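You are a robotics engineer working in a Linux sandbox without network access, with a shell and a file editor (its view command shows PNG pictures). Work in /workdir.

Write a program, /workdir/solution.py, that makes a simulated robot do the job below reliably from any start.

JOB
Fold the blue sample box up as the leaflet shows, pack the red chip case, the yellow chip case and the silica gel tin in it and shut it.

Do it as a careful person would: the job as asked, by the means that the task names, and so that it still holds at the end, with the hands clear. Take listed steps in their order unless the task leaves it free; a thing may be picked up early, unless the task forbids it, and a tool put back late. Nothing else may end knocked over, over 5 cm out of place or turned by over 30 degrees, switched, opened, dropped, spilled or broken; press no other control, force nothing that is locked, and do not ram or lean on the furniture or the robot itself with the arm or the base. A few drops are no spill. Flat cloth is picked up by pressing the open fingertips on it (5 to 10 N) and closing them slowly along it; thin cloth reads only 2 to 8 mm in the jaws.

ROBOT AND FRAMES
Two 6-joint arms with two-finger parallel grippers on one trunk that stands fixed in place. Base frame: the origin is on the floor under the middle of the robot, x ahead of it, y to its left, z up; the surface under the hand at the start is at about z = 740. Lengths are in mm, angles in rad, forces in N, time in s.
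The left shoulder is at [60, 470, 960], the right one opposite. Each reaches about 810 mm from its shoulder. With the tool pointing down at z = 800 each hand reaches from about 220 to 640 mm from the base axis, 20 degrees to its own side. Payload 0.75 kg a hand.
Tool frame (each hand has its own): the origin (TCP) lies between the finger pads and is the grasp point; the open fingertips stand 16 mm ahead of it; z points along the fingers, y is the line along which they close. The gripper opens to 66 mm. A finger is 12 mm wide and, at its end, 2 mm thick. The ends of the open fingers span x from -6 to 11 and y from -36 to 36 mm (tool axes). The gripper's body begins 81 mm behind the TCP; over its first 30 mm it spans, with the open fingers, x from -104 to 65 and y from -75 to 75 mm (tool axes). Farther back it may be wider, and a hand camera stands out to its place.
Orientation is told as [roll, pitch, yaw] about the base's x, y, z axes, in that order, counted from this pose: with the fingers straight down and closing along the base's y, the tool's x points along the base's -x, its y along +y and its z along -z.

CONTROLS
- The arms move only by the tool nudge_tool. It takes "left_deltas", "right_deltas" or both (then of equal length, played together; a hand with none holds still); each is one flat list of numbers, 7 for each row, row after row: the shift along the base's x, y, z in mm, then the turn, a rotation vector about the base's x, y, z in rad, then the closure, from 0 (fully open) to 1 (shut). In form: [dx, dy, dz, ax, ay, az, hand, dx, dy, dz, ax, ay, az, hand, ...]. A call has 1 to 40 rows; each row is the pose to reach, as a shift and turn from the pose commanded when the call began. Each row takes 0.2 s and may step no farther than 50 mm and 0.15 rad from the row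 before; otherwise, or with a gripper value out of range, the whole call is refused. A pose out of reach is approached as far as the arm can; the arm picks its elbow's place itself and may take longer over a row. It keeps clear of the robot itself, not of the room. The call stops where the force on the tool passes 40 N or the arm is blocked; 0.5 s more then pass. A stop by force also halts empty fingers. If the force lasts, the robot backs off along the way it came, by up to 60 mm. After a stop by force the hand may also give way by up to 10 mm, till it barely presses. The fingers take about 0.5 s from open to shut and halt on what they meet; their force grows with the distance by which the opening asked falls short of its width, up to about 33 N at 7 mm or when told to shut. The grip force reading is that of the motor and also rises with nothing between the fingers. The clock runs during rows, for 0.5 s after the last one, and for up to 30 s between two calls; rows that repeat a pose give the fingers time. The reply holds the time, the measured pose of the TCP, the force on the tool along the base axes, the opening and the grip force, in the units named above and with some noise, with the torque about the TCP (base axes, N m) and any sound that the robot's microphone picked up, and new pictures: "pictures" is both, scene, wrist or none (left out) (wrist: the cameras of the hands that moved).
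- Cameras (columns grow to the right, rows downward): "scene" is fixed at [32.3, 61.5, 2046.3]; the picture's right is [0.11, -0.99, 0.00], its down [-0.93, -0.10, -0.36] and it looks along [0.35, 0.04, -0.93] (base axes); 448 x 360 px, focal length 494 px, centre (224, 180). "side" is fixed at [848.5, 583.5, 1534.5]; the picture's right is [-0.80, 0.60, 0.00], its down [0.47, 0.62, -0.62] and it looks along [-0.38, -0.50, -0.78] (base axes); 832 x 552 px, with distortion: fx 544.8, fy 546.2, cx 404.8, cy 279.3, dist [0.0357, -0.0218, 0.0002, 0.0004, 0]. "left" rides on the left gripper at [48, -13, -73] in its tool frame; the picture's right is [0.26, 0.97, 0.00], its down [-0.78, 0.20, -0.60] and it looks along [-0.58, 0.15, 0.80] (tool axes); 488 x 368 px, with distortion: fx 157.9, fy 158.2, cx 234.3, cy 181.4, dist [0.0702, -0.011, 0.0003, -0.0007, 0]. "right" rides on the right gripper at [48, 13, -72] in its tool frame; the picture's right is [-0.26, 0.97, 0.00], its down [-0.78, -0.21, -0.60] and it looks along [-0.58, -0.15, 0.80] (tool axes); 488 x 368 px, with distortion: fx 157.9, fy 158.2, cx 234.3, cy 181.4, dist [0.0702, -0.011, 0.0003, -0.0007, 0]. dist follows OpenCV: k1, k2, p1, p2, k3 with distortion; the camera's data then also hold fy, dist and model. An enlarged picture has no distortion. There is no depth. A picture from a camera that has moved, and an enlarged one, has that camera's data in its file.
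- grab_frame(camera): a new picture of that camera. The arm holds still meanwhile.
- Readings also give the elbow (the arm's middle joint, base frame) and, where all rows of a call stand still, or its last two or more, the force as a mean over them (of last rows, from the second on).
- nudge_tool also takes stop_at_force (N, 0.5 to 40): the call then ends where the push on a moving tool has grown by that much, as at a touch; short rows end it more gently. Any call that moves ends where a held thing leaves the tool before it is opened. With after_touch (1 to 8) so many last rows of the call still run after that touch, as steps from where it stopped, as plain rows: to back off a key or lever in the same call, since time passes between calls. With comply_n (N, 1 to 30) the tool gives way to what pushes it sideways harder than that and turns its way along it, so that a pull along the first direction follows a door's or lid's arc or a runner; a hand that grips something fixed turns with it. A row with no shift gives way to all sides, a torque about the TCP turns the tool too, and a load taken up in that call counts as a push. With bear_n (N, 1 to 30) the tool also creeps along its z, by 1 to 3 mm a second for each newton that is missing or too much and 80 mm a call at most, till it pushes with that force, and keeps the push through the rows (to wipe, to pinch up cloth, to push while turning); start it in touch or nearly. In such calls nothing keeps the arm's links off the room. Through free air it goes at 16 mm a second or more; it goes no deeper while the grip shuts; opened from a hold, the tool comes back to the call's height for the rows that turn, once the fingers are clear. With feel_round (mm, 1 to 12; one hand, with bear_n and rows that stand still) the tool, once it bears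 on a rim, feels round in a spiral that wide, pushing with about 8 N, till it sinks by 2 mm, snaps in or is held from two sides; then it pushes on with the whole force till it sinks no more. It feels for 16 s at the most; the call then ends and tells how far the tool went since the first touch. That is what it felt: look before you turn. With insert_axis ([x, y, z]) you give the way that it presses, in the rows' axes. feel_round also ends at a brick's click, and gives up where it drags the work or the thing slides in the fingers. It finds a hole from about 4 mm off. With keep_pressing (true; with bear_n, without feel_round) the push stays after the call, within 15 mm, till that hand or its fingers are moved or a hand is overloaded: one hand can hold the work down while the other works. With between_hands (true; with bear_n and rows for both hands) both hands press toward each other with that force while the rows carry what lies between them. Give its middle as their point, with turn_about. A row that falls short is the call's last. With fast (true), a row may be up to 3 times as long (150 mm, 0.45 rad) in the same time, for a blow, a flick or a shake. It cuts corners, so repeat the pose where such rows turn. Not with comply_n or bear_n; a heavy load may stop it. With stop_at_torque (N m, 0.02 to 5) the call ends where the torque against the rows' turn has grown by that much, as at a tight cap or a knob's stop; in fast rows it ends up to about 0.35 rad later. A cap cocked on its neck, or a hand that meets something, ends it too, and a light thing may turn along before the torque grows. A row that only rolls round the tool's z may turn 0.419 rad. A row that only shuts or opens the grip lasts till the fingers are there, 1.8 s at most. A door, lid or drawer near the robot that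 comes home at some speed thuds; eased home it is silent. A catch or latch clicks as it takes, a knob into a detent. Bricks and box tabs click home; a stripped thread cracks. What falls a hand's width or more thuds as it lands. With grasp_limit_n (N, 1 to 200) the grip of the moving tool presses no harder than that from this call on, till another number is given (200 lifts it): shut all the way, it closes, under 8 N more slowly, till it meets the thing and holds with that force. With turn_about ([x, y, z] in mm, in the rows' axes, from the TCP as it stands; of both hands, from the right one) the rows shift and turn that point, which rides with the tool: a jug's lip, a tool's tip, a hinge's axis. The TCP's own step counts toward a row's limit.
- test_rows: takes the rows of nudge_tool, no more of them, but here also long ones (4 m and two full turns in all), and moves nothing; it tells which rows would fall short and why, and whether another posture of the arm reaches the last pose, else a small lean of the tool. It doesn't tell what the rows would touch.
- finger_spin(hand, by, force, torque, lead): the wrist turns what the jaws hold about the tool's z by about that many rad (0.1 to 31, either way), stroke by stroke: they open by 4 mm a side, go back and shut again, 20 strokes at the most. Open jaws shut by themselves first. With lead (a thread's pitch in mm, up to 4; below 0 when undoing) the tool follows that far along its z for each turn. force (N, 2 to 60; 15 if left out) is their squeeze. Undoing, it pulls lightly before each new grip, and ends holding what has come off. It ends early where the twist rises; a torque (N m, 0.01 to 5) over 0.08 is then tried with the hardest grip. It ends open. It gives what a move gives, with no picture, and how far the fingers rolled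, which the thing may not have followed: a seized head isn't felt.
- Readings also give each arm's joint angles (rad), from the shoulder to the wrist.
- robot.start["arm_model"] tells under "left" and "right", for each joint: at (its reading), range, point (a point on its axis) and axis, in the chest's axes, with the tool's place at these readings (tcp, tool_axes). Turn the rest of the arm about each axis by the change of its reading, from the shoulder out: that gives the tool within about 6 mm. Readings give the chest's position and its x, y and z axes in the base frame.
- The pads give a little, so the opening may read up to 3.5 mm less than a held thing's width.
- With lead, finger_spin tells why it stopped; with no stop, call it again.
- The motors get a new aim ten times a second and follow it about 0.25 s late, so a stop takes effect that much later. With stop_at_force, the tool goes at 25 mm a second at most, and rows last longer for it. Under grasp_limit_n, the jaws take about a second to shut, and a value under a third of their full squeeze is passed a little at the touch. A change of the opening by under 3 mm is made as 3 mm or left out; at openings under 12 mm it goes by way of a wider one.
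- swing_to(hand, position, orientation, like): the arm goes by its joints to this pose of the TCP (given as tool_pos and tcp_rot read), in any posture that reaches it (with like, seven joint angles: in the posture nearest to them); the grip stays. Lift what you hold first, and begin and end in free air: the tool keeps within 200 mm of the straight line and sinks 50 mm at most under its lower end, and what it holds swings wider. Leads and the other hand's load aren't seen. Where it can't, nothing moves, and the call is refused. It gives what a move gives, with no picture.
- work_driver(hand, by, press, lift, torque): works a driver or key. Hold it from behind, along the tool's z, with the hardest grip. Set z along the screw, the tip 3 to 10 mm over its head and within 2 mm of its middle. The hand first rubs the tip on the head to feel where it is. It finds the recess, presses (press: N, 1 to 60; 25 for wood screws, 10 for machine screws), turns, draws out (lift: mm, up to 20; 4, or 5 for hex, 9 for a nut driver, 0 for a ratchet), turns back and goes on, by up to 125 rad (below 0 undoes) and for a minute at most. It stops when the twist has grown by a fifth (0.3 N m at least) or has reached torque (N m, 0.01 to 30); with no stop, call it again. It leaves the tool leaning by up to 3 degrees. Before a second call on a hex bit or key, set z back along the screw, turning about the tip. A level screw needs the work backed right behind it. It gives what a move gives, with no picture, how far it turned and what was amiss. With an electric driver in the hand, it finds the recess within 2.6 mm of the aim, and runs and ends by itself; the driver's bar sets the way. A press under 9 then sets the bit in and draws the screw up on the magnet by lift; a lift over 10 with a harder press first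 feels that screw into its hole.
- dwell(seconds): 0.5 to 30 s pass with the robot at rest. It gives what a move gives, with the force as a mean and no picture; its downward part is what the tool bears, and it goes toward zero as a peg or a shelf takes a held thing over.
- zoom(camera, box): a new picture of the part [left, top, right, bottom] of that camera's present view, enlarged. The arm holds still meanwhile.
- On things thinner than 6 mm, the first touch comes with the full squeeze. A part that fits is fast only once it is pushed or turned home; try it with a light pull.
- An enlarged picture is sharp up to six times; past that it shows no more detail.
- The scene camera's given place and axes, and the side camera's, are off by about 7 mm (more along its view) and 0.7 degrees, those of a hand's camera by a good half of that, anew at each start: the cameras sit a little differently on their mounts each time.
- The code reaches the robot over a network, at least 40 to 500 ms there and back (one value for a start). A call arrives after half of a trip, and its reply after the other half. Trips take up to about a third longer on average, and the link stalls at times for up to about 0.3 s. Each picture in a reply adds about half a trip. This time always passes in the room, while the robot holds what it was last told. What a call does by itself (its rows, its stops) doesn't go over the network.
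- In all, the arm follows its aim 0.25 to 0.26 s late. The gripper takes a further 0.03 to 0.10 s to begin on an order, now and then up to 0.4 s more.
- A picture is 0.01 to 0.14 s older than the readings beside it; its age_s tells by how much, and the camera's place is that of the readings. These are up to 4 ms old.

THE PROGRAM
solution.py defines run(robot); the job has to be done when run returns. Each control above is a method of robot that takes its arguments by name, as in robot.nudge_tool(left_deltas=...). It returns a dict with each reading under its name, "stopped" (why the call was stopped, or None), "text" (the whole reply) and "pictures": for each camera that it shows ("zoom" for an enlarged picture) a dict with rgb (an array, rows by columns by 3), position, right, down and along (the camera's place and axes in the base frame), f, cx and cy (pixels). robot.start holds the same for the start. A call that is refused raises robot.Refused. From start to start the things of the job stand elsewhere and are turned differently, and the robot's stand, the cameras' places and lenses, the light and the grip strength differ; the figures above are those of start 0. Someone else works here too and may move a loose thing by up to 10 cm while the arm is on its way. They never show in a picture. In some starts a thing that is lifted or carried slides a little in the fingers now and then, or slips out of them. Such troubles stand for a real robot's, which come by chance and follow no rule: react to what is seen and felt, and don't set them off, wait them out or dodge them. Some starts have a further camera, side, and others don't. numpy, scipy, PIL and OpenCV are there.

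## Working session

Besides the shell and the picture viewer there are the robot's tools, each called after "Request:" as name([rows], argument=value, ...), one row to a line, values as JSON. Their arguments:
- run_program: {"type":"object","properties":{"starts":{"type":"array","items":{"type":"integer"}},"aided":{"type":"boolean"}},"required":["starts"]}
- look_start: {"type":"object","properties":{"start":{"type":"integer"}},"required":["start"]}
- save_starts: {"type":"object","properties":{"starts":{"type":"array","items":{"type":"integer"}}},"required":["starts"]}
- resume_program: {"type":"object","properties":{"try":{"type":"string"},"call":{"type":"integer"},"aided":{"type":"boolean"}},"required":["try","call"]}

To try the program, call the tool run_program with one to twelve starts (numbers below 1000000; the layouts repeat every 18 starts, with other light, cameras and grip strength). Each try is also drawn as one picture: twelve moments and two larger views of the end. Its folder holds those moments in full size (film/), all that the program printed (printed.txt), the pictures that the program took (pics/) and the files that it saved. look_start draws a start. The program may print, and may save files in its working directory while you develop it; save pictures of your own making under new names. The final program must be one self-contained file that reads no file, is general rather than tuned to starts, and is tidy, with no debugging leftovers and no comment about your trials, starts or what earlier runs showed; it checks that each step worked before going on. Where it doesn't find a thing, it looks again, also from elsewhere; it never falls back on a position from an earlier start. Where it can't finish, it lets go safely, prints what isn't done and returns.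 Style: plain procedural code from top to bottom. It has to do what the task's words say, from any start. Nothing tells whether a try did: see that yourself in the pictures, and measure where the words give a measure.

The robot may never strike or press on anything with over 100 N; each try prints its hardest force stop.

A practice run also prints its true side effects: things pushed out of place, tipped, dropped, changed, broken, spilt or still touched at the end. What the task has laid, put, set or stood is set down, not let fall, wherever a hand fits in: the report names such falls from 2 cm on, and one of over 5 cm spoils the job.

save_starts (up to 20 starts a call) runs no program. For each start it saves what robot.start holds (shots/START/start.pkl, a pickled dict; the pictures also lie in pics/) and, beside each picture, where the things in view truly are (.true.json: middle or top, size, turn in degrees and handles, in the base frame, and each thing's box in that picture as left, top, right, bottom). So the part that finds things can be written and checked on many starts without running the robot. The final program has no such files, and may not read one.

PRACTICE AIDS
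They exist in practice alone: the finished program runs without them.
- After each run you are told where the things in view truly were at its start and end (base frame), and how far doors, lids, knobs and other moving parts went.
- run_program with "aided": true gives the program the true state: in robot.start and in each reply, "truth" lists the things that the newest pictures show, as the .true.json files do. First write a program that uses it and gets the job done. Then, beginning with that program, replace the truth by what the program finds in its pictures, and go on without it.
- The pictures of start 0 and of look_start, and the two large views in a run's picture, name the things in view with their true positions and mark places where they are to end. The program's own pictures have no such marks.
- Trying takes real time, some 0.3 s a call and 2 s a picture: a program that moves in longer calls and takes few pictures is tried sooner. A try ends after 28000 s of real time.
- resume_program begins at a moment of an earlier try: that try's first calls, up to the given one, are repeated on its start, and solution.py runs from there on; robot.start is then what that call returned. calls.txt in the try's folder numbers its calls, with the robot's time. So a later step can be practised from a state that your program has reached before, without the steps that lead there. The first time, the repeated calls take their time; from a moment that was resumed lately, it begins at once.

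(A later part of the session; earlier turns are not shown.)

```bash
cd /workdir; cat src/p5.py
```

```text
# ---------------------------------------------------------------- holding and carrying the box

SIDES_STATION = (386, 6, -40)
FRONT_STATION = (412, 8, -4)
LID_STATION = (295, 0, -90)
SHUT_STATION = (400, -20, -15)
BACK_CREASE = (0, 86.6, CARD / 2)


def above(p, R, gap, height=160):
    """A way point over p, reached through free air."""
    return to([p[0], p[1], max(p[2], TABLE + height)], R, gap, step=40, free=True)


def rise(hand, height=110):
    p = tip_now(hand)[0]
    return [to(p, step=4), to([p[0], p[1], max(p[2], TABLE + height)], step=20)]


def hold(p, R, gap, force=20):
    """Both fingertips come down on the card and hold it to the table."""
    return [above(p, R, gap), to(p + 40 * UP, step=25), to(p + 9 * UP, step=12), to(p, push=-force * UP, step=4)]


def pad_pose(crease, out, along, reach, lean, flip):
    """A panel between the pads: the hand comes over its free edge, leaning along the crease, to reach mm from it."""
    c, n = cos_sin(lean)
    return crease + reach * out, tool(n * along - c * out, flip * along)


def side_pose(s, fold, v, depth, lean, flip, z=CARD / 2):
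    c, n = cos_sin(fold)
    return pad_pose(B(s * 81.5, v, z), D(s * c, 0, n), D(0, 1, 0), 51.2 - depth, lean, flip)


def take_card(poses):
    """Each hand goes on to its pose and shuts on the card there."""
    move({h: [to(*pose, step=9), to(*pose, gap=0)] for h, pose in poses.items()}, rest=3, grasp_limit_n=200)
    require(all(0.8 < S["gap"][h] < 8 for h in poses), "the card is not between the pads")


def take_side(hand, s, *grip):
    """Takes a standing side from above; gives the hand's pose on it for a depth of the grip."""
    v, lean, flip = grip
    fold = folds("side")[int(s > 0)]
    p, R = side_pose(s, fold, v, -35, lean, flip)
    move({hand: [above(p, R, 40, 125), to(p, step=25)]})
    take_card({hand: side_pose(s, fold, v, 28, lean, flip)})
    return lambda depth=28: side_pose(s, 90, v, depth, lean, flip)


def leave(pose, gap=36):
    """Opens the pads and draws them off the card."""
    return [to(*pose(), step=5), to(*pose(), gap=gap), to(*pose(-40), step=14)]


def carry(goal):
    """Slides the box to the goal, held by whichever side and hand leave the most room."""
    way, near = way_to(goal, 5), rim_points(S["box"])

    def room(hand, s, v, lean, flip):
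        lay()
        margins = [ease(hand, *side_pose(s, 90, v, 28, lean, flip), near)]
        for place, depth in [(way[0], -40), *((place, 28) for place in way[1:]), (way[-1], -40)]:
            lay(place)
            margins.append(ease(hand, *side_pose(s, 90, v, depth, lean, flip)))
        return min(margins) - 0.2 * abs(v - 10) - 0.2 * abs(lean)
    hand, s, *grip = max(product(HANDS, (-1, 1), (-20, 10, 40), (-45, -25, 0, 25, 45), (-1, 1)), key=lambda option: room(*option))
    lay()
    pose, route = take_side(hand, s, *grip), []
    for place in way:
        lay(place, 4)
        route.append(to(*pose(), step=15))
    move({hand: route})
    S["box"][:3] = goal
    lay()
    move({hand: leave(pose)})


def bring(place):
    """Sees to it that the box stands at this station."""
    goal = station(*place)
    for _ in range(3):
        if np.linalg.norm(goal[:2] - S["box"][:2]) < 14 and abs(wrap(goal[2] - S["box"][2])) < rad(5):
            return lay()
        carry(goal)
        look()
    raise Trouble("the box does not follow the hand")


# ---------------------------------------------------------------- the sides

def slot_pose(heading, tilt, ahead=-1.3, z=0.3):
    """The lower corners of the fingertips stand on either side of the strip between the slots, so far ahead of their middle."""
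    c, n = cos_sin(tilt)
    return B(0, SLOTS[0, 0, 1] + np.sign(heading) * (ahead + 5.5 * c), z + 5.5 * n), A(heading, tilt, 0)


def slot_lean(hand, heading):
    return max(((heading, tilt) for tilt in (30, 25, 20)), key=lambda lean: min(ease(hand, *slot_pose(*lean)), 6))


def pinch(hand, lean, holder, spots):
    """While the holder keeps the blank still at one of these spots, the fingertips slide into the slots and shut."""
    holds = [(B(*spot, 4), A(swerve - lean[0], tilt, roll))
             for spot, swerve, tilt, roll in product(spots, (0, -25, 25, -50, 50), (35, 20, 50), (180, 0))]
    move({holder: hold(*max(holds, key=lambda pose: min(ease(holder, *pose), 20)), 30)})
    p, backward = slot_pose(*lean)[0], D(0, -np.sign(lean[0]), 0)
    for pull in (7, 12, 3):
        move({hand: hold(*slot_pose(*lean, 4.5, 2.3), OPEN, 10) + [to(p + 1.5 * backward + UP, push=pull * backward - 10 * UP, step=1)]})
        move({hand: [to(p, push=-12 * UP, step=1), to(p, gap=40, push=-12 * UP)]}, rest=4, grasp_limit_n=14)
        if 48 < S["gap"][hand] < 57:
            return move({holder: rise(holder) + withdraw(holder)[1:]})
        move({hand: rise(hand)})
    raise Trouble("the fingertips missed the slots")


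def fetch_blank():
    """The hand nearer the lid takes a blank that the other cannot pinch to the middle of the table."""
    lid_hand, front_hand = roles()
    lean = slot_lean(lid_hand, -90)
    pinch(lid_hand, lean, front_hand, ((0, -170), (105, -115), (-105, -115)))
    route = [to(*slot_pose(*lean), step=4)]
    for place in way_to(station(*FRONT_STATION), 4):
        lay(place, 8)
        route.append(to(*slot_pose(*lean), step=9))
    move({lid_hand: route})
    S["box"][:3] = station(*FRONT_STATION)
    lay()
    p = slot_pose(*lean, z=1.5)[0]
    move({lid_hand: [to(p, step=4), to(p, gap=62), to(p + 50 * UP, step=10)]})
    survey()


def lift_blank():
    """Picks the flat blank up by the strip between its slots, and carries it to the station for the sides."""
    lid_hand, front_hand = roles()
    if ease(front_hand, *slot_pose(*slot_lean(front_hand, 90))) < 4:
        fetch_blank()
    lean = slot_lean(front_hand, 90)
    pinch(front_hand, lean, lid_hand, ((0, 110), (0, 250)))
    move({front_hand: [to(*slot_pose(*lean), step=4), to(*slot_pose(*lean, z=23), step=8)]})
    S["box"][:3] = station(*SIDES_STATION)
    lay()
    move({front_hand: [to(B(0, -75, 30), A(90, 27, 0), step=9)]})
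    require(S["gap"][front_hand] > 48, "the blank slipped out of the fingers")


def crease_sides():
    """Each hand takes a side of the lifted blank; they lay its floor on the table and fold the sides up."""
    lid_hand, front_hand = roles()
    lift_blank()

    def near(fold, z, depth=25):
        return side_pose(-1, fold, 0, depth, -40, -1, z)

    def far(fold, z, depth=25):
        return side_pose(1, fold, 0, depth, 30, -1, z)
    lay(None, 80, 14, 10, (0, -75, 0))
    move({front_hand: [to(B(0, -75, 0), A(90, 38, 0), step=8)],
          lid_hand: [to(*near(5, 30, -45), 40, free=True), to(*near(5, 1, -15), step=15)]})
    take_card({lid_hand: near(5, 1)})
    move({front_hand: [to(B(0, -75, 0), gap=60), to(B(0, -90, 50), step=15), to(B(80, -150, 100), step=30)]})
    lay(None, 85)
    move({lid_hand: [to(*near(5, 1), step=8)], front_hand: [to(*far(25, 0, -70), OPEN, free=True), to(*far(25, -50, -25), step=15)]})
    take_card({front_hand: far(25, -50)})
    lay()
    hands = ((lid_hand, near), (front_hand, far))
    move({h: [to(*pose(fold, z)) for fold, z in ((30, 45), (40, 35), (50, 25), (60, 12), (70, 4), (82, 3), (95, 3))] for h, pose in hands})
    expect(side=50)
    move({h: [to(*pose(fold, 2)) for fold in (85, 75, 65)] + leave(lambda depth=25: pose(58, 2, depth)) for h, pose in hands})


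def bearing(crease, s, fold, r, force=0, **options):
    """The shut fingertips bear on a side or a wing that is folded so far, r from this point of its crease."""
    c, n = cos_sin(fold)
    return to(B(s * (crease[0] + r * c + 3 * n), crease[1], CARD / 2 + r * n - 3 * c), push=force * D(-s * n, 0, c), **options)


def press_sides():
    """One hand holds the floor down while the other pushes a side in far enough to spring back upright."""
    bring(SIDES_STATION)
    for pusher, holder, s, now in zip(roles(), roles()[::-1], (-1, 1), folds("side")):
        at = partial(bearing, (81.5, 0), s)
        if now < 85:
            move({holder: hold(B(-26 * s, 0, 4), A(10 - 90 * s, 28, 180), 36, 25),
                  pusher: [above(B(s * 150, 0, 0), A(54 + 90 * s, 44, 90 * s), 0), to(B(s * 150, 0, 70), step=25), to(B(s * 140, 0, 22), step=15)]})
            move({pusher: [at(fold, 42, np.interp(fold, (50, 90, 130, 140), (0, 3, 4, 7)), step=8) for fold in range(40, 141, 10)]}, rest=2)
            expect(s, side=88, front_ear=-18, back_ear=-18)
            for fold, force in ((145, 14), (147, 26 if now > 70 else 16)):
                move({pusher: [at(fold, 42, force, step=0.6)]}, rest=2)
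            move({pusher: [at(fold, 42, force, step=12) for fold, force in ((140, 4), (125, 2), (110, 1), (95, 0), (80, 0), (70, 0))]
                  + [to(B(s * 130, 0, 130), step=25)]})
            move({holder: rise(holder, 130), pusher: withdraw(pusher)})


# ---------------------------------------------------------------- the ears and the front wall

def ear_pose(s, e, fold, away=0):
    """The flank of the shut fingers bears on the ear of side s at end e, folded so."""
    R = tool(D(0.2 * s + 0.1, -0.35 * e, -1), D(0, -e, 0))
    c, n = cos_sin(fold)
    out, normal, z = D(-s * n, e * c, 0), D(s * c, e * n, 0), 26
    tips = block((-5.5, 5.5), (-2, 2), (0,)) @ R.T
    edges = block((-27.5, 27.5), (-23, 23), (-61,)) @ R.T - tips
    tops = tips + edges * ((47 - z - tips[:, 2]) / edges[:, 2])[:, None]
    return (B(81.5 * s, 83.2 * e, z) + (42 - tops.mean(0) @ out) * out
            + (CARD / 2 + away - (np.vstack([tips, tops]) @ normal).min()) * normal), R


def fold_ears(name, e, pusher, holder):
    """Sweeps the ears at one end in, far past square, while the other hand keeps their side upright."""
    bring(FRONT_STATION)
    for s, now in zip((-1, 1), folds(name)):
        if now < 78:
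            pose, first = take_side(holder, s, -30 * e, 35 * e, -e), 40 if now > 59 else min(now - 19, -32)
            p, R = ear_pose(s, e, first, 8)
            move({holder: [to(*pose(), push=D(2 * s, 0, -6))], pusher: [above(p, R, 0, 120), to(p + 40 * UP, step=25), to(p, step=15)]})
            move({pusher: [to(*ear_pose(s, e, fold), step=8) for fold in np.linspace(first + 10, 164, 16)]}, rest=2)
            expect(s, **{name: 88})
            move({pusher: [to(*ear_pose(s, e, fold, 3), step=15) for fold in np.linspace(164, 65, 6)]
                  + [to(ear_pose(s, e, 65, 3)[0] + D(0, 40 * e, 90), step=20)]})
            move({holder: leave(pose)})


def fold_front_ears():
    fold_ears("front_ear", -1, *roles()[::-1])


def fold_back_ears():
    fold_ears("back_ear", 1, *roles())


def front_point(fold, r):
    c, n = cos_sin(fold)
    return -86.6 - r * c, CARD / 2 + r * n


def one_tip(finger, v, z, tilt, gap, **options):
    """The leading (1) or the trailing (-1) fingertip of the hand at the front wall goes here."""
    c, n = cos_sin(tilt)
    return to(B(34, v, z) - finger * gap / 2 * D(0, c, n), A(94, tilt, 90), gap, **options)


def hold_floor():
    return hold(B(-24, 24, 4), A(-80, 28, 180), 36)


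def crease_front():
    """One hand lifts the front end on to a finger of the other, which then raises the wall."""
    bring(FRONT_STATION)
    lid_hand, front_hand = roles()
    pose = take_side(lid_hand, -1, -20, -25, 1)
    ready, under = one_tip(-1, -240, 10, 55, OPEN, step=20), one_tip(-1, -170, 9, 55, OPEN, step=10)
    lay(None, 0, 5, 0, (0, 342, 0))
    move({lid_hand: [to(*pose(), step=6)], front_hand: [above(ready["p"], ready["R"], OPEN, 130), ready]})
    move({front_hand: [under]})
    lay(None, 8)
    move({lid_hand: leave(pose)})
    lay()
    move({lid_hand: rise(lid_hand, 130)[1:] + hold_floor()})
    path = ((12, 88), (25, 88), (40, 84), (55, 78), (70, 74))
    move({front_hand: [one_tip(-1, *front_point(fold, r), 55, OPEN, step=7) for fold, r in path]})
    expect(front=34)
    move({front_hand: [one_tip(-1, *front_point(fold, r), 55, OPEN, step=14) for fold, r in path[3:0:-1]] + [one_tip(-1, -230, 25, 55, OPEN)]})
    move({lid_hand: rise(lid_hand)})


def crease_top(hand):
    """Raises the front wall, and bends what stands above the ears over them."""
    start = one_tip(1, -205, 25, 42, 0, step=20)
    move({hand: [above(start["p"], start["R"], 0, 130), start]})
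    move({hand: [one_tip(1, *front_point(fold, r), tilt, 0, step=8) for fold, r, tilt in ((15, 98, 42), (28, 91, 42), (42, 83, 40), (55, 76, 35))]
          + [one_tip(1, -112, 72, 25, 0, step=6), one_tip(1, -100, 70, 12, 0, step=6), one_tip(1, -100, 70, 5, 36)]})
    move({hand: [one_tip(1, v, z, 5, 36, push=force * D(0, *cos_sin(-slope)), step=3) for v, z, force, slope in
                 ((-90, 70, 5, 0), (-83, 69.5, 10, 20), (-75, 66, 15, 50), (-70.5, 60, 17, 75), (-69, 53, 18, 95))]})
    move({hand: [one_tip(1, v, z, 5, 56, push=-4 * UP, step=6) for v, z in ((-55, 50), (-48, 40))]})


def raise_rolled_wall(hand):
    """One finger raises a front wall that has sprung open again, and the other comes down on its inner wall."""
    start = one_tip(-1, -165, 16, 55, OPEN, step=20)
    move({hand: [above(start["p"], start["R"], OPEN, 130), start]})
    move({hand: [one_tip(-1, *front_point(fold, 38), 55, OPEN, step=7) for fold in (28, 45, 60, 75, 86)]
          + [one_tip(-1, -89.5, 36, tilt, gap, step=7) for tilt, gap in ((40, OPEN), (25, 60), (12, 52))]})


def curl(slope, r):
    """The leading fingertip bears on the inner wall, which stands slope degrees off the front wall, r from its crease."""
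    c, n = cos_sin(slope)
    v = -80 + r * n + 1.4 * c
    return one_tip(1, v, 51.5 - r * c + 1.4 * n, 0, v + 92, push=-3 * D(0, c, n), step=5)


def roll_front():
    """Rolls the wall's top and the inner wall over the ears, squeezes them together and slides the tabs home."""
    bring(FRONT_STATION)
    lid_hand, front_hand = roles()
    move({lid_hand: hold_floor()})
    (crease_top if folds("top")[0] + folds("inner")[0] < 60 else raise_rolled_wall)(front_hand)
    expect(front=90, top=80, inner=100)
    move({front_hand: [curl(slope, r) for slope, r in ((60, 39), (46, 43), (34, 45.5), (22, 46.5))]})
    for squeeze in (8, 14, 8):
        if S["clicks"] < 2:
            move({front_hand: [to(B(34, -83, 8), gap=0, step=3)]}, rest=18, grasp_limit_n=200)
            require(S["gap"][front_hand] < 12, "the inner wall does not go in")
            move({front_hand: [to(B(34, -83, 10), gap=16), to(B(34, -83, 20), step=5)]})
            move({front_hand: [to(B(34, -83, 20), gap=0)]}, rest=5, grasp_limit_n=squeeze)
            move({front_hand: [to(B(34, -83, 18), push=-10 * UP, step=2), to(B(34, -83, 12), push=-(10 + 0.8 * squeeze) * UP, step=1)]}, rest=2)
    move({front_hand: [to(B(34, -83, 16), gap=36), to(B(34, -83, 110), step=15)]})
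    move({lid_hand: rise(lid_hand)})


# ---------------------------------------------------------------- the back wall and the lid

def crease_back():
    """Stands the tray up over its back wall, which stays on the table, and sets it down again."""
    expect(front=90, top=80, inner=100, side=90, front_ear=90)
    bring(FRONT_STATION)
    lid_hand, front_hand = roles()
    pose = take_side(lid_hand, -1, 42, 25, 1)

    def pitched(pitch, z=0, **options):
        lay(None, z, pitch, 0, BACK_CREASE)
        return to(*pose(), **options)

    def under(pitch):
        lay(None, 0, pitch, 0, BACK_CREASE)
        return B(-10, -65, -3 - 23 * np.tan(rad(max(62 - pitch, 0))))
    ready = [above(B(-10, -150, 0), A(95, 45, 90), 0, 130), to(B(-10, -135, 40), step=25), to(B(-10, -110, 10), step=15)]
    move({lid_hand: [pitched(21, 5, step=5)], front_hand: ready})
    move({front_hand: [to(under(21) + 4 * UP, step=10)]})
    expect(back=24)
    pitches = (30, 40, 50, 60, 70, 80, 92)
    move({lid_hand: [pitched(p, push=-7 * UP, step=20) for p in pitches], front_hand: [to(under(p), step=30) for p in pitches]})
    pitches = (80, 65, 50)
    move({lid_hand: [pitched(p, step=15) for p in pitches], front_hand: [to(under(p) + D(0, -1.5, -1) * (80 - p), step=40) for p in pitches]})
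    lay()
    move({front_hand: [to(B(60, -170, 130), step=40)]})
    move({lid_hand: [pitched(p, 1, step=15) for p in (35, 15, 0)] + leave(pose)})


def lid_slope(share):
    """How steeply a point of the lid, this share of the way from its crease, stands over the back crease."""
    return folds("back")[0] + share * folds("lid")[0]


def crease_flap():
    """Takes the flap between the pads and folds it far over the lid, which goes down on the table."""
    bring(FRONT_STATION)
    lid_hand, slope = roles()[0], lid_slope(0.76)

    def flap(back, fold, depth=24):
        lay(None, 0, -back, 0, BACK_CREASE)
        return pad_pose(B(-10, 300.4, CARD / 2), D(0, *cos_sin(fold)), D(1, 0, 0), 41.6 - depth, 15, -1)
    now = folds("flap")[0] + 0.24 * folds("lid")[0]
    p, R = flap(slope, now, -35)
    move({lid_hand: [above(p, R, OPEN, 230), to(p, step=25)]})
    take_card({lid_hand: flap(slope, now)})
    expect(flap=72)
    stages = ((slope, 25), (27, 50), (24, 75), (18, 105), (11, 122), (4, 137))
    move({lid_hand: [to(*flap(back, fold), step=20) for back, fold in stages if fold > now]})
    move({lid_hand: [to(*flap(back, fold), step=20) for back, fold in ((14, 112), (22, 92), (slope, 76))] + leave(lambda depth=24: flap(slope, 74, depth))})


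def crease_wings():
    """Each hand takes a wing and folds it up."""
    bring(LID_STATION)
    hands, slope = list(zip(roles(), (-1, 1), folds("wing"))), lid_slope(0.64)
    lay(None, 0, -slope, 0, BACK_CREASE)

    def wing(s, fold, depth=22):
        c, n = cos_sin(fold)
        return pad_pose(B(s * 77, 230, CARD / 2), D(s * c, 0, n), D(0, 1, 0), 43.1 - depth, 22 - slope, -1)
    move({h: [above(*wing(s, now + 18, -45), 50), to(*wing(s, now + 18, -25), step=20)] for h, s, now in hands})
    take_card({h: wing(s, now + 18) for h, s, now in hands})
    expect(wing=52)
    pairs = ((30, 30), (45, 45), (60, 52), (80, 50), (102, 48), (80, 52), (62, 62), (52, 80), (48, 102))
    move({h: [to(*wing(s, pair[s > 0]), step=20) for pair in pairs] for h, s, _ in hands})
    move({h: [to(*wing(s, 58), step=20)] + leave(lambda depth=22: wing(s, 58, depth)) for h, s, _ in hands})


def press_wings():
    """One hand holds the lid flat while the other presses a wing down on it, so that it springs back square."""
    bring(LID_STATION)
    slope = lid_slope(0.5)

    def on_lid(share, off=4):
        c, n = cos_sin(slope * share)
        return B(0, 86.6 + 103 * c, off + 103 * n)
    for pusher, holder, s, now in zip(roles(), roles()[::-1], (-1, 1), folds("wing")):
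        at = partial(bearing, (77, 218), s)
        if now < 86:
            move({holder: [above(on_lid(1), A(90 - 20 * s, 28, 180), 54), to(on_lid(1, 18), step=15)]
                  + [to(on_lid(share), step=10) for share in (1, 0.6, 0.3, 0)] + [to(on_lid(0), push=-25 * UP)],
                  pusher: [above(B(s * 170, 218, 0), A(90 + 75 * s, 42, 90 * s), 0, 130)]})
            expect(s, wing=93)
            move({pusher: [at(25, 70, step=20), at(25, 42, step=12)] + [at(fold, 31, force, step=8) for fold, force in
                  ((35, 0), (50, 1), (70, 3), (90, 5), (115, 6), (135, 6), (150, 6), (170, 7))]}, rest=2)
            move({pusher: [at(fold, 31, force, step=12) for fold, force in ((150, 4), (125, 2), (100, 0), (70, 0))] + [at(65, 100, step=20)]})
            move({holder: [to(on_lid(share), step=12) for share in (0, 0.4, 0.8)] + [to(on_lid(1, 70), step=20), to(B(-s * 130, 200, 160))]})


def straddle(fold, force=0, stop=0, **options):
    """One fingertip bears on the lid, shut so far, and the other on the back wall behind it."""
    c, n = cos_sin(fold)
    upper, lower = np.array([86.6 - 42 * n + 1.5 * c, 52.3 + 42 * c + 1.5 * n]), np.array([89.0, 37])
    span = upper - lower
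    return to(B(0, *(upper + lower) / 2), A(-82, np.degrees(np.arctan2(span[1], -span[0])), -90), np.linalg.norm(span),
              push=D(0, -force * c - stop, -force * n), **options)


def on_flap(lid, flap, force=0, off=0, **options):
    """The fingertips bear on the flap's face, with the lid shut and the flap folded so far."""
    (c, n), (fc, fn) = cos_sin(lid), cos_sin(lid + flap)
    off += CARD / 2 + 5.5 * abs(np.sin(rad(lid + flap - 135)))
    return to(B(0, 86.6 - 163 * n - 28 * fn + off * fc, 52.3 + 163 * c + 28 * fc + off * fn), A(90, 45, 180),
              push=force * D(0, n, -c), **options)


def shut_lid():
    """One hand raises the back wall and lowers the lid; the other holds the box, tucks the flap in and presses the lid home."""
    bring(SHUT_STATION)
    lid_hand, front_hand = roles()
    flap, spring = folds("flap")[0], 3 if folds("lid")[0] < 30 else 1
    move({front_hand: hold(B(0, -83, 54), A(90, 42, 180), 56), lid_hand: [above(B(0, 380, 0), A(-82, 84, -90), 0, 190), to(B(0, 350, 84))]})
    move({lid_hand: [to(B(0, 200, 84), step=15), to(B(0, 150, 88), push=D(0, -2, 0), step=10),
                     to(B(0, 150, 65), A(-82, 77, -90), 57, push=D(0, -2, 0), step=6), straddle(16, 2, 2, step=8), straddle(18, 2, 5, step=4)]})
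    move({lid_hand: [straddle(fold, spring, 5, step=4) for fold in (24, 34, 42, 50, 60)] + [straddle(60, spring, 1)]})
    move({front_hand: [to(B(0, -83, 56), step=4), to(B(0, -125, 70), step=10), to(B(0, -125, 145), step=15), on_flap(60, flap, off=14, step=10)]})
    expect(back=88, lid=94, flap=86)
    for tuck in (((60, flap, 0), (60, 0.6 * flap + 44, 2), (61, 0.3 * flap + 77, 3), (63, 112, 4)), ((68, 115, 4), (73, 115, 4), (78, 113, 4))):
        move({front_hand: [on_flap(*stage, step=3) for stage in tuck], lid_hand: [straddle(lid, spring + 1, force) for lid, _, force in tuck]})
    require((tip_now(front_hand)[0] - S["goal"][front_hand][0])[2] < 5, "the flap has caught on the front wall")
    move({lid_hand: [straddle(80, 12, 4)]})
    move({front_hand: [to(B(0, -100, 68), step=5), to(B(0, -95, 110), step=15), to(B(0, -55, 100), step=15)], lid_hand: [straddle(84, 12, 1)]})
    move({front_hand: [to(B(0, -55, 55), step=6), to(B(0, -55, 53), push=-15 * UP)], lid_hand: [straddle(86, 4), straddle(86)]})
    move({lid_hand: [to(B(0, 110, 110), step=12)]})
    move({front_hand: rise(front_hand)})
```

```bash
cd /workdir; cat src/p6.py src/p7.py; cat src/tail.py
```

```text
# ---------------------------------------------------------------- moving the things

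BUSY = np.array([(200, -100), (300, -200), (430, -245), (520, -225), (655, 130), (655, 235), (560, 320), (380, 360), (240, 250)])


def on_thing(place, heading, tilt):
    R = attitude(heading, tilt, 0)
    return np.array([place[0], place[1], TABLE + 11.5]) + 5 * R[:, 2], R


def plan_transfer(name, goals):
    """The handiest way to take a thing and lay it at one of the goals: the hand, and its poses here and there."""
    others = [[x, y, TABLE] + block((-25, 0, 25), (-25, 0, 25), (18,)) @ rot_z(yaw).T for other, (x, y, yaw) in S["things"].items() if other != name]
    near = np.vstack([rim_points(S["box"]), S["tall"], *others])

    def best(hand, places, tilt, gap):
        options = []
        for place in places:
            facing = np.arctan2(place[1] - 470 * SIGN[hand], place[0] - 60)
            room = min(20, 2 * (distance_to_things(place[:2], name) - 52))
            for heading in place[2] + rad(np.arange(0, 360, 15 if name == TIN else 90)):
                if abs(wrap(heading - facing)) < rad(125):
                    pose = on_thing(place, np.degrees(heading), tilt)
                    options.append((min(ease(hand, *pose, near, gap), room) - 2 * abs(wrap(heading - facing)), pose))
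        return max(options, key=lambda option: option[0])
    plans = []
    for hand, tilt in product(HANDS, (-10, 0, 10, 20, 30, 40)):
        (here, taking), (there, laying) = best(hand, [S["things"][name]], tilt, OPEN), best(hand, goals(hand), tilt, THINGS[name] + 10)
        plans.append((min(here, there) + 0.2 * max(here, there) - 0.05 * abs(tilt - 10), hand, taking, laying))
    return max(plans, key=lambda plan: plan[0])[1:]


def look_down(hand, route, name, place, reach):
    """Follows the route and looks for the thing around this place."""
    x, y = place[:2]
    views = views_of(move({hand: route}, rest=2, pictures="wrist", grasp_limit_n=200))
    return notice(name, views, np.arange(x - reach, x + reach, 1.5), np.arange(y - reach, y + reach, 1.5))


def pick_up(name, goals):
    """Takes the thing from where a last look shows it; gives the hand and its pose at the goal."""
    hand, (p, R), laying = plan_transfer(name, goals)
    for _ in range(4):
        hover, before, seen_from = p - 75 * R[:, 2], hand, (p, R)
        if not look_down(hand, withdraw(hand)[:1] + [above(hover, R, OPEN), to(hover)], name, p, 150):
            find_thing(name)
        hand, (p, R), laying = plan_transfer(name, goals)
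        if hand != before:
            move({before: withdraw(before)})
        elif np.linalg.norm(p - seen_from[0]) < 20 and np.linalg.norm(turn_of(R @ seen_from[1].T)) < 0.6:
            move({hand: [to(p - 45 * R[:, 2], R, step=15), to(p, step=10)]})
            move({hand: [to(p, gap=0)]}, rest=5, grasp_limit_n=12)
            require(-6 < S["gap"][hand] - THINGS[name] < 3, f"the {name} is not between the pads")
            return hand, laying
    raise Trouble(f"the {name} does not stay where it is seen")


def transfer(name, goals, corner=None):
    """Carries a thing low over the table and the box, if need be round a corner, and lays it down."""
    hand, (goal, R1) = pick_up(name, goals)
    (start, R0), rim = tip_now(hand), rim_points(S["box"])
    bend = (start + goal) / 2 if corner is None else corner(start)
    way = np.vstack([np.linspace(start, bend, 8), np.linspace(bend, goal, 6)[1:]])
    gaps = np.linalg.norm(way[:, None, :2] - rim[:, :2], axis=2)
    way[:, 2] = np.maximum((rim[:, 2] + 24 - 0.8 * np.maximum(gaps - 50, 0)).max(1), TABLE + 34)
    move({hand: [to(start, step=5)] + [to(p, turn(min(k / 8, 1) * turn_of(R1 @ R0.T)) @ R0, step=20) for k, p in enumerate(way)]})
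    require(S["gap"][hand] > THINGS[name] - 8, f"the {name} slipped out of the fingers")
    floor = CARD * (panel_at((goal - B(0, 0, 0)) @ S["frame"][1]) < 99)
    move({hand: [to(goal + (floor + 14) * UP, step=10), to(goal + (floor - 1) * UP, push=-2 * UP, step=4)]})
    p = tip_now(hand)[0]
    move({hand: [to(p + UP, gap=THINGS[name] + 10)]}, rest=3)
    if not look_down(hand, [to(p + 25 * UP, step=10), to(p + 25 * UP - 60 * R1[:, 2], step=20), to(p + 25 * UP - 60 * R1[:, 2], gap=OPEN)], name, goal, 90):
        find_thing(name)


def clearance(places):
    """How far these places lie outside of all that the box and the hands will sweep."""
    swept = [rim_points(np.r_[place, S["box"][3:]])[:, :2] for place in way_to(station(*SIDES_STATION), 6)]
    hull = cv2.convexHull(np.vstack([BUSY * [1, S["mirror"]], *swept]).astype(np.float32))
    return np.array([-cv2.pointPolygonTest(hull, (float(x), float(y)), True) for x, y in places])


def is_clear(name):
    return clearance([S["things"][name][:2]])[0] > 42


def clear_away(name):
    """Lays a thing aside, on bare table near by, where the folding will not reach it."""
    places = GRID[::4, ::4][(S["bare"][::4, ::4] > 35) & (distance_to_things(GRID[::4, ::4], name) > 85)]
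    places = places[clearance(places) > 55]
    require(len(places), "there is no room on the table")

    def goals(hand):
        stretch = np.linalg.norm(places - [60, 470 * SIGN[hand]], axis=1)
        cost = np.linalg.norm(places - S["things"][name][:2], axis=1) + 5 * np.maximum(np.abs(stretch - 440) - 110, 0)
        x, y = places[cost.argmin()]
        return [np.array([x, y, np.arctan2(y - 470 * SIGN[hand], x - 60)])]
    transfer(name, goals)


def is_packed(name):
    u, v, _ = (np.r_[S["things"][name][:2], TABLE] - B(0, 0, 0)) @ S["frame"][1]
    return abs(u) < 52 and -42 < v < 60


def pack(name):
    """The chip cases go side by side at the front of the tray and the tin behind them, all clear of the wings and the flap."""
    bring(LID_STATION)
    beside_another = any(is_packed(other) for other in THINGS if other != name)
    slots = [(0, 48)] if name == TIN else [(s * u, -15) for s in (-1, 1) for u in ((20, 30, 40) if beside_another else (40,))]

    def beside_tray(p):
        return B(np.clip((p - B(0, 0, 0)) @ D(1, 0, 0), -170, 170), 10, 0)
    transfer(name, lambda hand: [np.r_[B(u, v, 0)[:2], S["box"][2]] for u, v in slots], beside_tray)
# ---------------------------------------------------------------- the job

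def begin(robot):
    S.update(robot=robot, things={}, q={}, gap={}, goal={}, aim={}, clicks=0, mirror=1, box=np.zeros(len(PANELS) + 2),
             grip={h: 0.0 for h in HANDS}, push={h: np.zeros(3) for h in HANDS}, errors=NO_ERRORS)
    take(robot.start)
    S["wide"] = make_view("scene", robot.start["pictures"]["scene"])
    for hand in HANDS:
        S["aim"][hand] = read_pose(robot.start, hand)


def let_go():
    """Lowers what is held, opens the fingers and draws them back, whatever they meet on the way."""
    def lower(hand, p, R):
        low = (np.vstack(BODY[hand]) @ R[2]).min() - TIP @ R[2] + p[2] - TABLE
        held = S["grip"][hand] > 0.3 and S["gap"][hand] > 0.8 and np.abs(R[2, 1]) < 0.5 or 0.8 < S["gap"][hand] < 8
        return [to(p - held * np.clip(min(p[2] - TABLE - 30, low - 12), 0, 200) * UP, step=12)]

    def release(hand, p, R):
        return [to(p, gap=min(S["gap"][hand] + 24, OPEN) if S["gap"][hand] > 0.8 else None), to(p - 45 * R[:, 2], step=10)]
    for stage in (lower, release):
        for hand in HANDS:
            try:
                move({hand: stage(hand, *tip_now(hand))})
            except Trouble as trouble:
                print("While letting go:", trouble)


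STEPS = (
    *((f"lay the {name} aside", partial(clear_away, name), (), partial(is_clear, name)) for name in THINGS),
    ("crease the sides", crease_sides, ("side",), lambda: folds("side").min() > 35),
    ("stand the sides up", press_sides, ("side",), lambda: folds("side").min() > 83),
    ("fold the front ears", fold_front_ears, ("front_ear", "side"), lambda: folds("front_ear").min() > 78),
    ("fold the back ears", fold_back_ears, ("back_ear", "side"), lambda: folds("back_ear").min() > 78),
    ("crease the front wall", crease_front, ("front", "top", "inner"), lambda: folds("front")[0] > 20),
    ("roll the front wall over", roll_front, ("front", "top", "inner"), lambda: S["clicks"] and folds("front")[0] > 80),
    ("crease the back wall", crease_back, ("back",), lambda: lid_slope(0.76) > 14),
    ("fold the flap", crease_flap, ("back", "lid", "flap"), lambda: folds("flap")[0] > 35),
    ("crease the wings", crease_wings, ("back", "wing"), lambda: folds("wing").min() > 35),
    ("stand the wings up", press_wings, ("back", "wing"), lambda: folds("wing").min() > 86),
    *((f"pack the {name}", partial(pack, name), (), partial(is_packed, name)) for name in THINGS),
    ("shut the lid", shut_lid, ("back", "lid", "flap"), lambda: lid_slope(1) > 175))


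def accomplish(title, step, loose, done):
    """Works at a step until the pictures show it done."""
    for _ in range(4):
        if done():
            return
        try:
            step()
        except Trouble as trouble:
            print(f"Trying to {title}: {trouble}. Looking again.")
            let_go()
        look(*loose)
    require(done(), f"four tries to {title} failed")


def prepare():
    for hand in HANDS:
        swing(hand, posture(hand, *aside(hand)))
    survey()
    survey_table()


def run(robot):
    begin(robot)
    left = list(STEPS)
    try:
        prepare()
        while left:
            accomplish(*left[0])
            left.pop(0)
        print("The box is folded, packed and shut.")
    except Trouble as trouble:
        let_go()
        print(f"Gave up: {trouble}. Not done:", ", ".join(step[0] for step in left))


# ================================================================ DEV TAIL
import pickle, time, zlib
np.set_printoptions(suppress=True, precision=1, linewidth=200)
import builtins


def print(*a, loud=False):
    with open("log.txt", "a") as f: builtins.print(*a, file=f)
    if loud or str(a[0]).startswith(("Trying", "Gave", "GAVE", "DONE", "While")): builtins.print(*a)


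def tag_of(step):
    f = step[1]
    return f.func.__name__ + "_" + f.args[0][:3] if hasattr(f, "func") else f.__name__


_notice = notice
def notice(name, views, *window):
    found = [spot(view, name, *window) for view in views]
    ok = _notice(name, views, *window)
    t = G["all"].get(name)
    place = max(found, key=lambda f: f[0])[1]
    print(f"  notice {name[:3]}", ok, " ".join(f"{f[0]:.2f}" for f in found), place * [1, 1, 57.3], *((t["centre"], t["yaw"], t["tilt"]) if t else ()))
    if window or not ok: dump("notice_" + name[:3], window=window)
    return ok
_run, _take, _move, _look, _make_view, _accomplish = run, take, move, look, make_view, accomplish
T_NAMES = {"front": "front wall", "top": "wall top", "inner": "inner wall", "back": "back wall", "lid": "lid", "flap": "lid flap"}
G = {"n": 0, "step": "", "reply": {}, "truth": {}, "looks": 0, "pics": [], "readings": {}}


class Counter:
    def __init__(s, robot): s.r = robot; s.start = robot.start; s.Refused = robot.Refused
    def __getattr__(s, k):
        f = getattr(s.r, k)
        def g(**a):
            G["n"] += 1
            with open("texts.txt", "a") as o: builtins.print("CALL", G["n"], k, {n: (len(v) // 7, np.round(v[-7:], 2).tolist()) if "deltas" in n else v for n, v in a.items()}, file=o)
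            return f(**a)
        return g


def take(reply):
    G["readings"].update({k: v for k, v in reply.items() if k not in ("pictures", "truth", "text")})
    if reply.get("truth"): G["truth"] = {t["name"].replace("blue sample box ", ""): t for t in reply["truth"]}; G.setdefault("all", {}).update(G["truth"])
    if reply.get("heard"): print("     heard", reply["heard"])
    if reply.get("stopped"): print("     STOP", reply["stopped"])
    with open("texts.txt", "a") as f: builtins.print("#", G["n"], str(reply.get("text"))[:1500], file=f)
    return _take(reply)


def make_view(name, picture):
    v = _make_view(name, picture)
    G["pics"].append((name, {k: (cv2.imencode(".png", x)[1] if k == "rgb" else x) for k, x in picture.items()}, dict(S["q"]), dict(S["gap"])))
    return v


def true_box():
    T = G.get("all", {})
    if "blue sample box" not in T: return None
    b, box, names = T["blue sample box"], S["box"].copy(), dict(T_NAMES)
    for s, t in zip("-+", ("left", "right")[::S["mirror"]]):
        names.update({"side" + s: t + " side", "front_ear" + s: t + " front ear", "back_ear" + s: t + " back ear", "wing" + s: t + " lid wing"})
    box[:3] = b["centre"][0], b["centre"][1], rad(b["yaw"])
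    for k, n in names.items():
        if n in T: box[2 + PART[k]] = rad(T[n]["now"])
    return box


SHORT = [p[0].replace("front_ear", "fe").replace("back_ear", "be").replace("side", "s").replace("wing", "w").replace("front", "fr").replace("inner", "in") for p in PANELS[1:]]
def show(box):
    tilt = G.get("all", {}).get("blue sample box", {}).get("tilt")
    return f"({box[0]:.0f},{box[1]:.0f},{np.degrees(wrap(box[2])):.0f}){' tilt%d' % tilt if tilt else ''} " + " ".join(f"{n}{a:+.0f}".replace("++", "+ ").replace("-+", "- ") for n, a in zip(SHORT, np.degrees(box[3:])) if abs(a) > 1.5)


def dump(tag, **more):
    G["looks"] += 1
    pickle.dump({"pics": G["pics"], "S": {k: v for k, v in S.items() if k not in ("robot", "wide")}, "truth": true_box(), "things": G.get("all"), **more}, open(f"look_{G['looks']:02d}_{tag}.pkl", "wb"))
    G["pics"] = []


def move(routes, **options):
    reply = _move(routes, **options)
    if G["step"] in DEV["verbose"] or "all" in DEV["verbose"]:
        if G["all"] and DEV["grab"]: order("grab_frame", camera="scene")
        r, s = G["readings"], f"  c{G['n']} t{G['readings']['time']:.0f}"
        for h in routes:
            g, R = S["goal"][h]; p, Rn = tip_now(h); flat = rot_z(S["box"][2]) * [S["mirror"], 1, 1]
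            i = lambda v: "[" + ",".join(str(int(round(x))) for x in v @ flat) + "]"
            s += f" | {h[0]} {i(p - [*S['box'][:2], TABLE])} e{i(p - g)} F{i(np.array(r[h + '_ft_force']))} g{S['gap'][h]}"
        b = true_box()
        if b is not None:
            old = G.get("last", b * 0); G["last"] = b.copy(); c = b.copy(); c[3:] *= np.abs(b - old)[3:] > 0.02
            s += " | " + show(c)
        print(s)
    return reply


def look(*loose):
    guess, G["pics"], t0, verbose = S["box"].copy(), [], time.process_time(), DEV["verbose"]
    DEV["verbose"] = ()
    try:
        _look(*loose); failed = ""
    except Trouble as e:
        failed = "FAILED " + str(e)
        if not DEV["truth"]: dump(G["step"], guess=guess, loose=loose); raise
    finally:
        DEV["verbose"] = verbose
    b = true_box()
    dump(G["step"], guess=guess, loose=loose)
    if b is None: return print(f" look{G['looks']} t{G['readings']['time']:.0f}", show(S["box"]))
    d = S["box"] - b; d[2] = wrap(d[2])
    print(f" look{G['looks']} t{G['readings']['time']:.0f}", show(b), f"| err {d[0]:.1f},{d[1]:.1f},{np.degrees(d[2]):.1f}", *[f"{n}:{a:+.0f}" for n, a in zip(SHORT, np.degrees(d[3:])) if abs(a) > 3.5], failed, f"cpu{time.process_time() - t0:.0f}")
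    if DEV["truth"]:
        S["box"][3:] = b[3:]
        if np.hypot(*d[:2]) > 3 or abs(d[2]) > 0.03: S["box"][:3] = b[:3]
        lay()


def accomplish(title, step, loose, done):
    def once():
        ok = done()
        if not ok and G["tries"] >= DEV["tries"]: raise Trouble("DEV: no more tries")
        G["tries"] += 1
        return ok
    return _accomplish(title, step, loose, once)


def checkpoint(tag):
    pickle.dump({"S": {k: v for k, v in S.items() if k != "robot"}, "G": {k: v for k, v in G.items() if k != "pics"}}, open(f"cp_{tag}.pkl", "wb"))
    print(f"== {tag} call {G['n']}")


def run(robot):
    G["all"] = {}
    names = [tag_of(s) for s in STEPS]
    try:
        if DEV["resume"]:
            d = pickle.load(open(DEV["resume"], "rb")); S.update(d["S"]); G.update(d["G"]); S["robot"] = Counter(robot); take(robot.start)
            first = names.index(DEV["resume"].split("cp_")[-1][:-4])
        else:
            begin(Counter(robot)); first = 0
            prepare()
            b = true_box(); dump("survey")
            print(" survey", show(S["box"]), "truth", b[:2] if b is not None else "", np.degrees(b[2]) if b is not None else "")
        for step in STEPS[first:]:
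            G["step"] = tag_of(step); G["tries"] = 0
            checkpoint(G["step"])
            if G["step"] == DEV["stop"]: return
            accomplish(*step)
        print("DONE")
    except Trouble as trouble:
        print("GAVE UP", trouble)
```

```bash
cd /workdir; cat tools/sec.sh; grep -n '==' runs/062_start15/log.txt; tools/sec.sh 062_start15 crease_sides 80 | cut -c1-220
```

```text
awk "/== $2/{f=1;next} /^==/{f=0} f" /workdir/runs/$1/log.txt | cut -c1-220 | tail -n +${4:-1} | head -${3:-30}
17:== clear_away_red call 33
18:== clear_away_yel call 33
19:== clear_away_sil call 33
30:== crease_sides call 49
  c51 t120 | l [-2,111,5] e[-2,1,1] F[-2,8,27] g30.0 | (426,-50,24) 
  c53 t127 | r [1,-71,7] e[1,6,3] F[2,8,11] g65.7 | (426,-50,24) 
  c55 t131 | r [-1,-72,7] e[-1,4,4] F[-1,1,12] g41.1 | (426,-50,24) 
  c57 t135 | r [-1,-72,109] e[0,0,-1] F[4,0,-1] g39.9 | (426,-50,24) 
  c59 t141 | r [0,-72,8] e[0,5,3] F[-2,9,14] g66.0 | (426,-50,24) 
  c61 t147 | r [2,-73,7] e[2,2,4] F[-1,1,12] g41.1 | (427,-50,24) 
  c63 t151 | r [3,-72,110] e[1,1,0] F[-2,-1,-2] g39.6 | (427,-50,24) 
  c65 t157 | r [-1,-70,7] e[-1,7,3] F[0,4,10] g65.7 | (427,-51,24) 
  c67 t163 | r [1,-70,7] e[1,5,4] F[2,1,14] g41.1 | (427,-50,25) 
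  c69 t167 | r [1,-69,108] e[-1,1,-2] F[1,0,-1] g39.6 | (427,-51,25) 
Trying to crease the sides: the fingertips missed the slots. Looking again.
  c71 t169 | l [-2,109,6] e[0,-1,0] F[0,0,1] g29.7 | (427,-51,25) 
  c73 t172 | r [0,-71,28] e[-1,-1,-2] F[-2,-1,-1] g39.6 | (427,-51,25) 
  c75 t175 | l [-5,122,47] e[-2,-2,-1] F[0,0,-1] g54.0 | (427,-51,25) 
  c77 t178 | r [2,-93,68] e[1,0,0] F[3,0,-2] g63.9 | (427,-51,25) 
 look5 t182 (427,-51,25)  | err 11.5,3.6,-0.5  cpu1
  c81 t190 | l [-4,113,6] e[-4,3,2] F[-1,3,20] g30.0 | (428,-51,25) 
  c83 t198 | r [0,-69,8] e[0,7,4] F[-1,8,11] g63.9 | (428,-51,25) 
  c85 t202 | r [1,-70,8] e[1,5,4] F[-1,0,16] g40.8 | (428,-51,25) 
  c87 t206 | r [2,-71,111] e[1,0,1] F[1,-1,0] g39.6 | (428,-52,25) 
  c89 t212 | r [-1,-72,7] e[-1,4,3] F[-2,9,14] g65.4 | (428,-51,25) 
  c91 t218 | r [2,-73,7] e[2,2,4] F[1,1,14] g41.7 | (428,-51,25) 
  c93 t221 | r [2,-73,111] e[0,0,1] F[4,0,0] g39.9 | (428,-51,25) 
  c95 t228 | r [0,-71,7] e[0,6,3] F[2,4,12] g64.8 | (428,-51,25) 
  c97 t232 | r [1,-71,7] e[1,4,4] F[0,1,13] g45.0 | (428,-51,25) 
  c99 t235 | r [0,-70,110] e[-1,1,0] F[0,-1,-1] g40.8 | (428,-51,25) 
Trying to crease the sides: the fingertips missed the slots. Looking again.
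  c101 t238 | l [-4,112,6] e[0,0,0] F[1,-3,1] g30.0 | (428,-51,25) 
  c103 t241 | r [0,-71,28] e[0,-1,-2] F[3,0,0] g40.8 | (428,-51,25) 
  c105 t244 | l [-8,128,50] e[-4,0,2] F[-1,0,0] g53.7 | (428,-51,25) 
  c107 t246 | r [0,-93,65] e[0,0,-3] F[4,1,-1] g64.8 | (428,-51,25) 
 look6 t251 (428,-51,25)  | err 11.8,3.7,-0.2  cpu1
  c111 t259 | l [0,111,6] e[0,1,2] F[-2,7,24] g30.0 | (429,-52,25) 
  c113 t266 | r [-2,-71,7] e[-2,5,3] F[-2,7,10] g64.8 | (429,-52,25) 
  c115 t271 | r [1,-74,7] e[1,2,4] F[0,-1,12] g41.1 | (429,-52,25) 
  c117 t275 | r [-1,-75,111] e[-2,-2,1] F[4,0,0] g39.6 | (429,-52,25) 
  c119 t282 | r [-3,-80,6] e[-3,-3,2] F[-6,11,10] g65.7 | (430,-53,25) 
  c121 t291 | r [1,-80,5] e[1,-5,2] F[2,1,11] g55.8 | (430,-53,25) 
  c123 t298 | l [30,421,227] e[0,-3,2] F[0,-2,0] g66.0 | (430,-53,25) 
  c125 t301 | r [-2,-77,25] e[-2,-2,0] F[4,0,-1] g51.6 | (429,-52,25) tilt3 
     STOP stopped in row 15 (right hand): the held thing left the tool; the commanded pose is now the measured one
Trying to crease the sides: stopped in row 15 (right hand): the held thing left the tool; the commanded pose is now the measured one. Looking again.
  c128 t306 | l [-293,200,227] e[0,0,0] F[1,1,2] g66.0 | (387,-9,-18) 
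  c130 t308 | r [33,-72,30] e[1,0,0] F[1,-1,1] g40.2 | (387,-9,-18) 
  c132 t310 | l [-298,203,270] e[0,0,-1] F[2,0,-1] g66.0 | (387,-9,-18) 
  c134 t313 | r [39,-96,66] e[0,-3,-3] F[0,-1,-2] g64.8 | (387,-9,-18) 
 look7 t317 (387,-9,-18)  | err 11.8,4.4,-0.4 s-:+5  cpu2
GAVE UP DEV: no more tries
```

```bash
cd /workdir; for r in runs/06[012]_start*; do echo $r; awk '/== crease_sides/{f=1;next} /^==/{f=0} f' $r/log.txt | grep -E 'g(6[0-9]|5[0-9]|4[0-9]|3[0-9])\.' | grep -E '\[-?[0-9]+,-[678][0-9],-?[0-9]\]' | head -8 | cut -c1-140; done
```

```text
runs/060_start2
  c38 t101 | r [-1,-76,4] e[-1,1,0] F[2,9,8] g65.9 | (448,42,2) 
  c40 t106 | r [3,-75,4] e[3,0,1] F[5,4,10] g51.7 | (448,42,2) 
runs/060_start5
  c70 t189 | l [-1,-77,4] e[-1,0,0] F[-2,7,5] g66.0 | (492,114,174) 
  c72 t199 | l [1,-76,4] e[1,-1,0] F[4,1,11] g51.7 | (492,114,174) 
runs/060_start8
  c54 t137 | l [-1,-77,5] e[-1,0,1] F[-1,6,6] g66.0 | (390,53,-169) 
  c56 t150 | l [0,-76,5] e[0,-1,2] F[-2,-3,14] g55.7 | (390,52,-169) 
runs/061_start10
  c54 t131 | l [-1,-79,4] e[-1,-2,0] F[-1,5,5] g65.9 | (509,57,160) 
  c56 t139 | l [1,-78,3] e[1,-3,0] F[4,-1,9] g54.9 | (509,57,160) 
runs/061_start12
  c70 t172 | l [-1,-77,6] e[-1,-1,2] F[-1,3,12] g65.9 | (448,27,-157) 
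  c72 t181 | l [2,-76,6] e[2,-1,3] F[-2,-7,18] g52.3 | (448,27,-157) 
  c92 t230 | l [2,-78,6] e[2,-1,2] F[0,8,4] g64.7 | (387,-7,-143) 
  c94 t239 | l [0,-77,6] e[0,-2,4] F[1,-3,12] g51.7 | (387,-7,-143) 
runs/061_start6
  c54 t142 | l [-3,-79,1] e[-3,2,-3] F[-1,-8,8] g65.9 | (425,69,24) 
  c56 t146 | l [1,-80,-1] e[1,2,-4] F[0,-2,8] g51.8 | (425,69,24) 
  c91 t235 | r [0,-77,4] e[0,0,0] F[-1,8,7] g65.6 | (406,7,-4) 
  c93 t244 | r [1,-77,4] e[1,-2,1] F[-1,-1,12] g53.2 | (406,7,-4) 
runs/061_start7
  c54 t131 | r [-1,-71,6] e[-1,5,2] F[0,6,11] g66.0 | (416,-56,22) 
  c56 t136 | r [2,-72,7] e[2,3,4] F[-2,0,14] g40.9 | (416,-56,22) 
  c60 t146 | r [-1,-79,5] e[-1,-3,1] F[-5,10,8] g65.7 | (417,-58,22) 
  c62 t155 | r [3,-79,5] e[3,-4,2] F[-1,-2,14] g55.5 | (417,-58,22) 
runs/061_start9
  c38 t106 | r [-3,-76,4] e[-3,0,0] F[-3,5,7] g65.9 | (433,41,3) 
  c40 t115 | r [1,-75,4] e[1,0,1] F[3,4,8] g52.6 | (433,40,3) 
runs/062_start13
  c37 t98 | r [-1,-77,6] e[-1,-1,2] F[-1,6,7] g65.9 | (462,-56,16) 
  c39 t106 | r [1,-77,5] e[1,-1,2] F[-5,-3,13] g52.2 | (462,-56,16) 
runs/062_start14
  c103 t246 | r [-1,-71,5] e[-1,5,1] F[2,7,9] g65.5 | (394,-8,30) 
  c105 t256 | r [0,-77,3] e[0,-2,0] F[1,-1,10] g51.9 | (395,-9,30) 
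runs/062_start15
  c53 t127 | r [1,-71,7] e[1,6,3] F[2,8,11] g65.7 | (426,-50,24) 
  c55 t131 | r [-1,-72,7] e[-1,4,4] F[-1,1,12] g41.1 | (426,-50,24) 
  c59 t141 | r [0,-72,8] e[0,5,3] F[-2,9,14] g66.0 | (426,-50,24) 
  c61 t147 | r [2,-73,7] e[2,2,4] F[-1,1,12] g41.1 | (427,-50,24) 
  c65 t157 | r [-1,-70,7] e[-1,7,3] F[0,4,10] g65.7 | (427,-51,24) 
  c67 t163 | r [1,-70,7] e[1,5,4] F[2,1,14] g41.1 | (427,-50,25) 
  c83 t198 | r [0,-69,8] e[0,7,4] F[-1,8,11] g63.9 | (428,-51,25) 
  c85 t202 | r [1,-70,8] e[1,5,4] F[-1,0,16] g40.8 | (428,-51,25) 
runs/062_start16
  c53 t125 | l [-1,-70,7] e[-1,7,3] F[-1,9,12] g66.0 | (450,101,160) 
  c55 t130 | l [3,-71,7] e[3,4,4] F[3,2,9] g40.8 | (450,101,160) 
  c59 t140 | l [0,-77,6] e[0,-1,2] F[1,10,11] g66.0 | (451,102,160) 
  c61 t144 | l [0,-77,5] e[0,-2,2] F[1,-1,12] g53.5 | (451,102,160) 
runs/062_start17
  c54 t145 | r [-2,-78,3] e[-2,-1,-1] F[0,5,6] g66.0 | (448,-101,-2) 
  c56 t154 | r [3,-77,3] e[3,-2,0] F[-1,-2,11] g56.1 | (448,-101,-2) 
```

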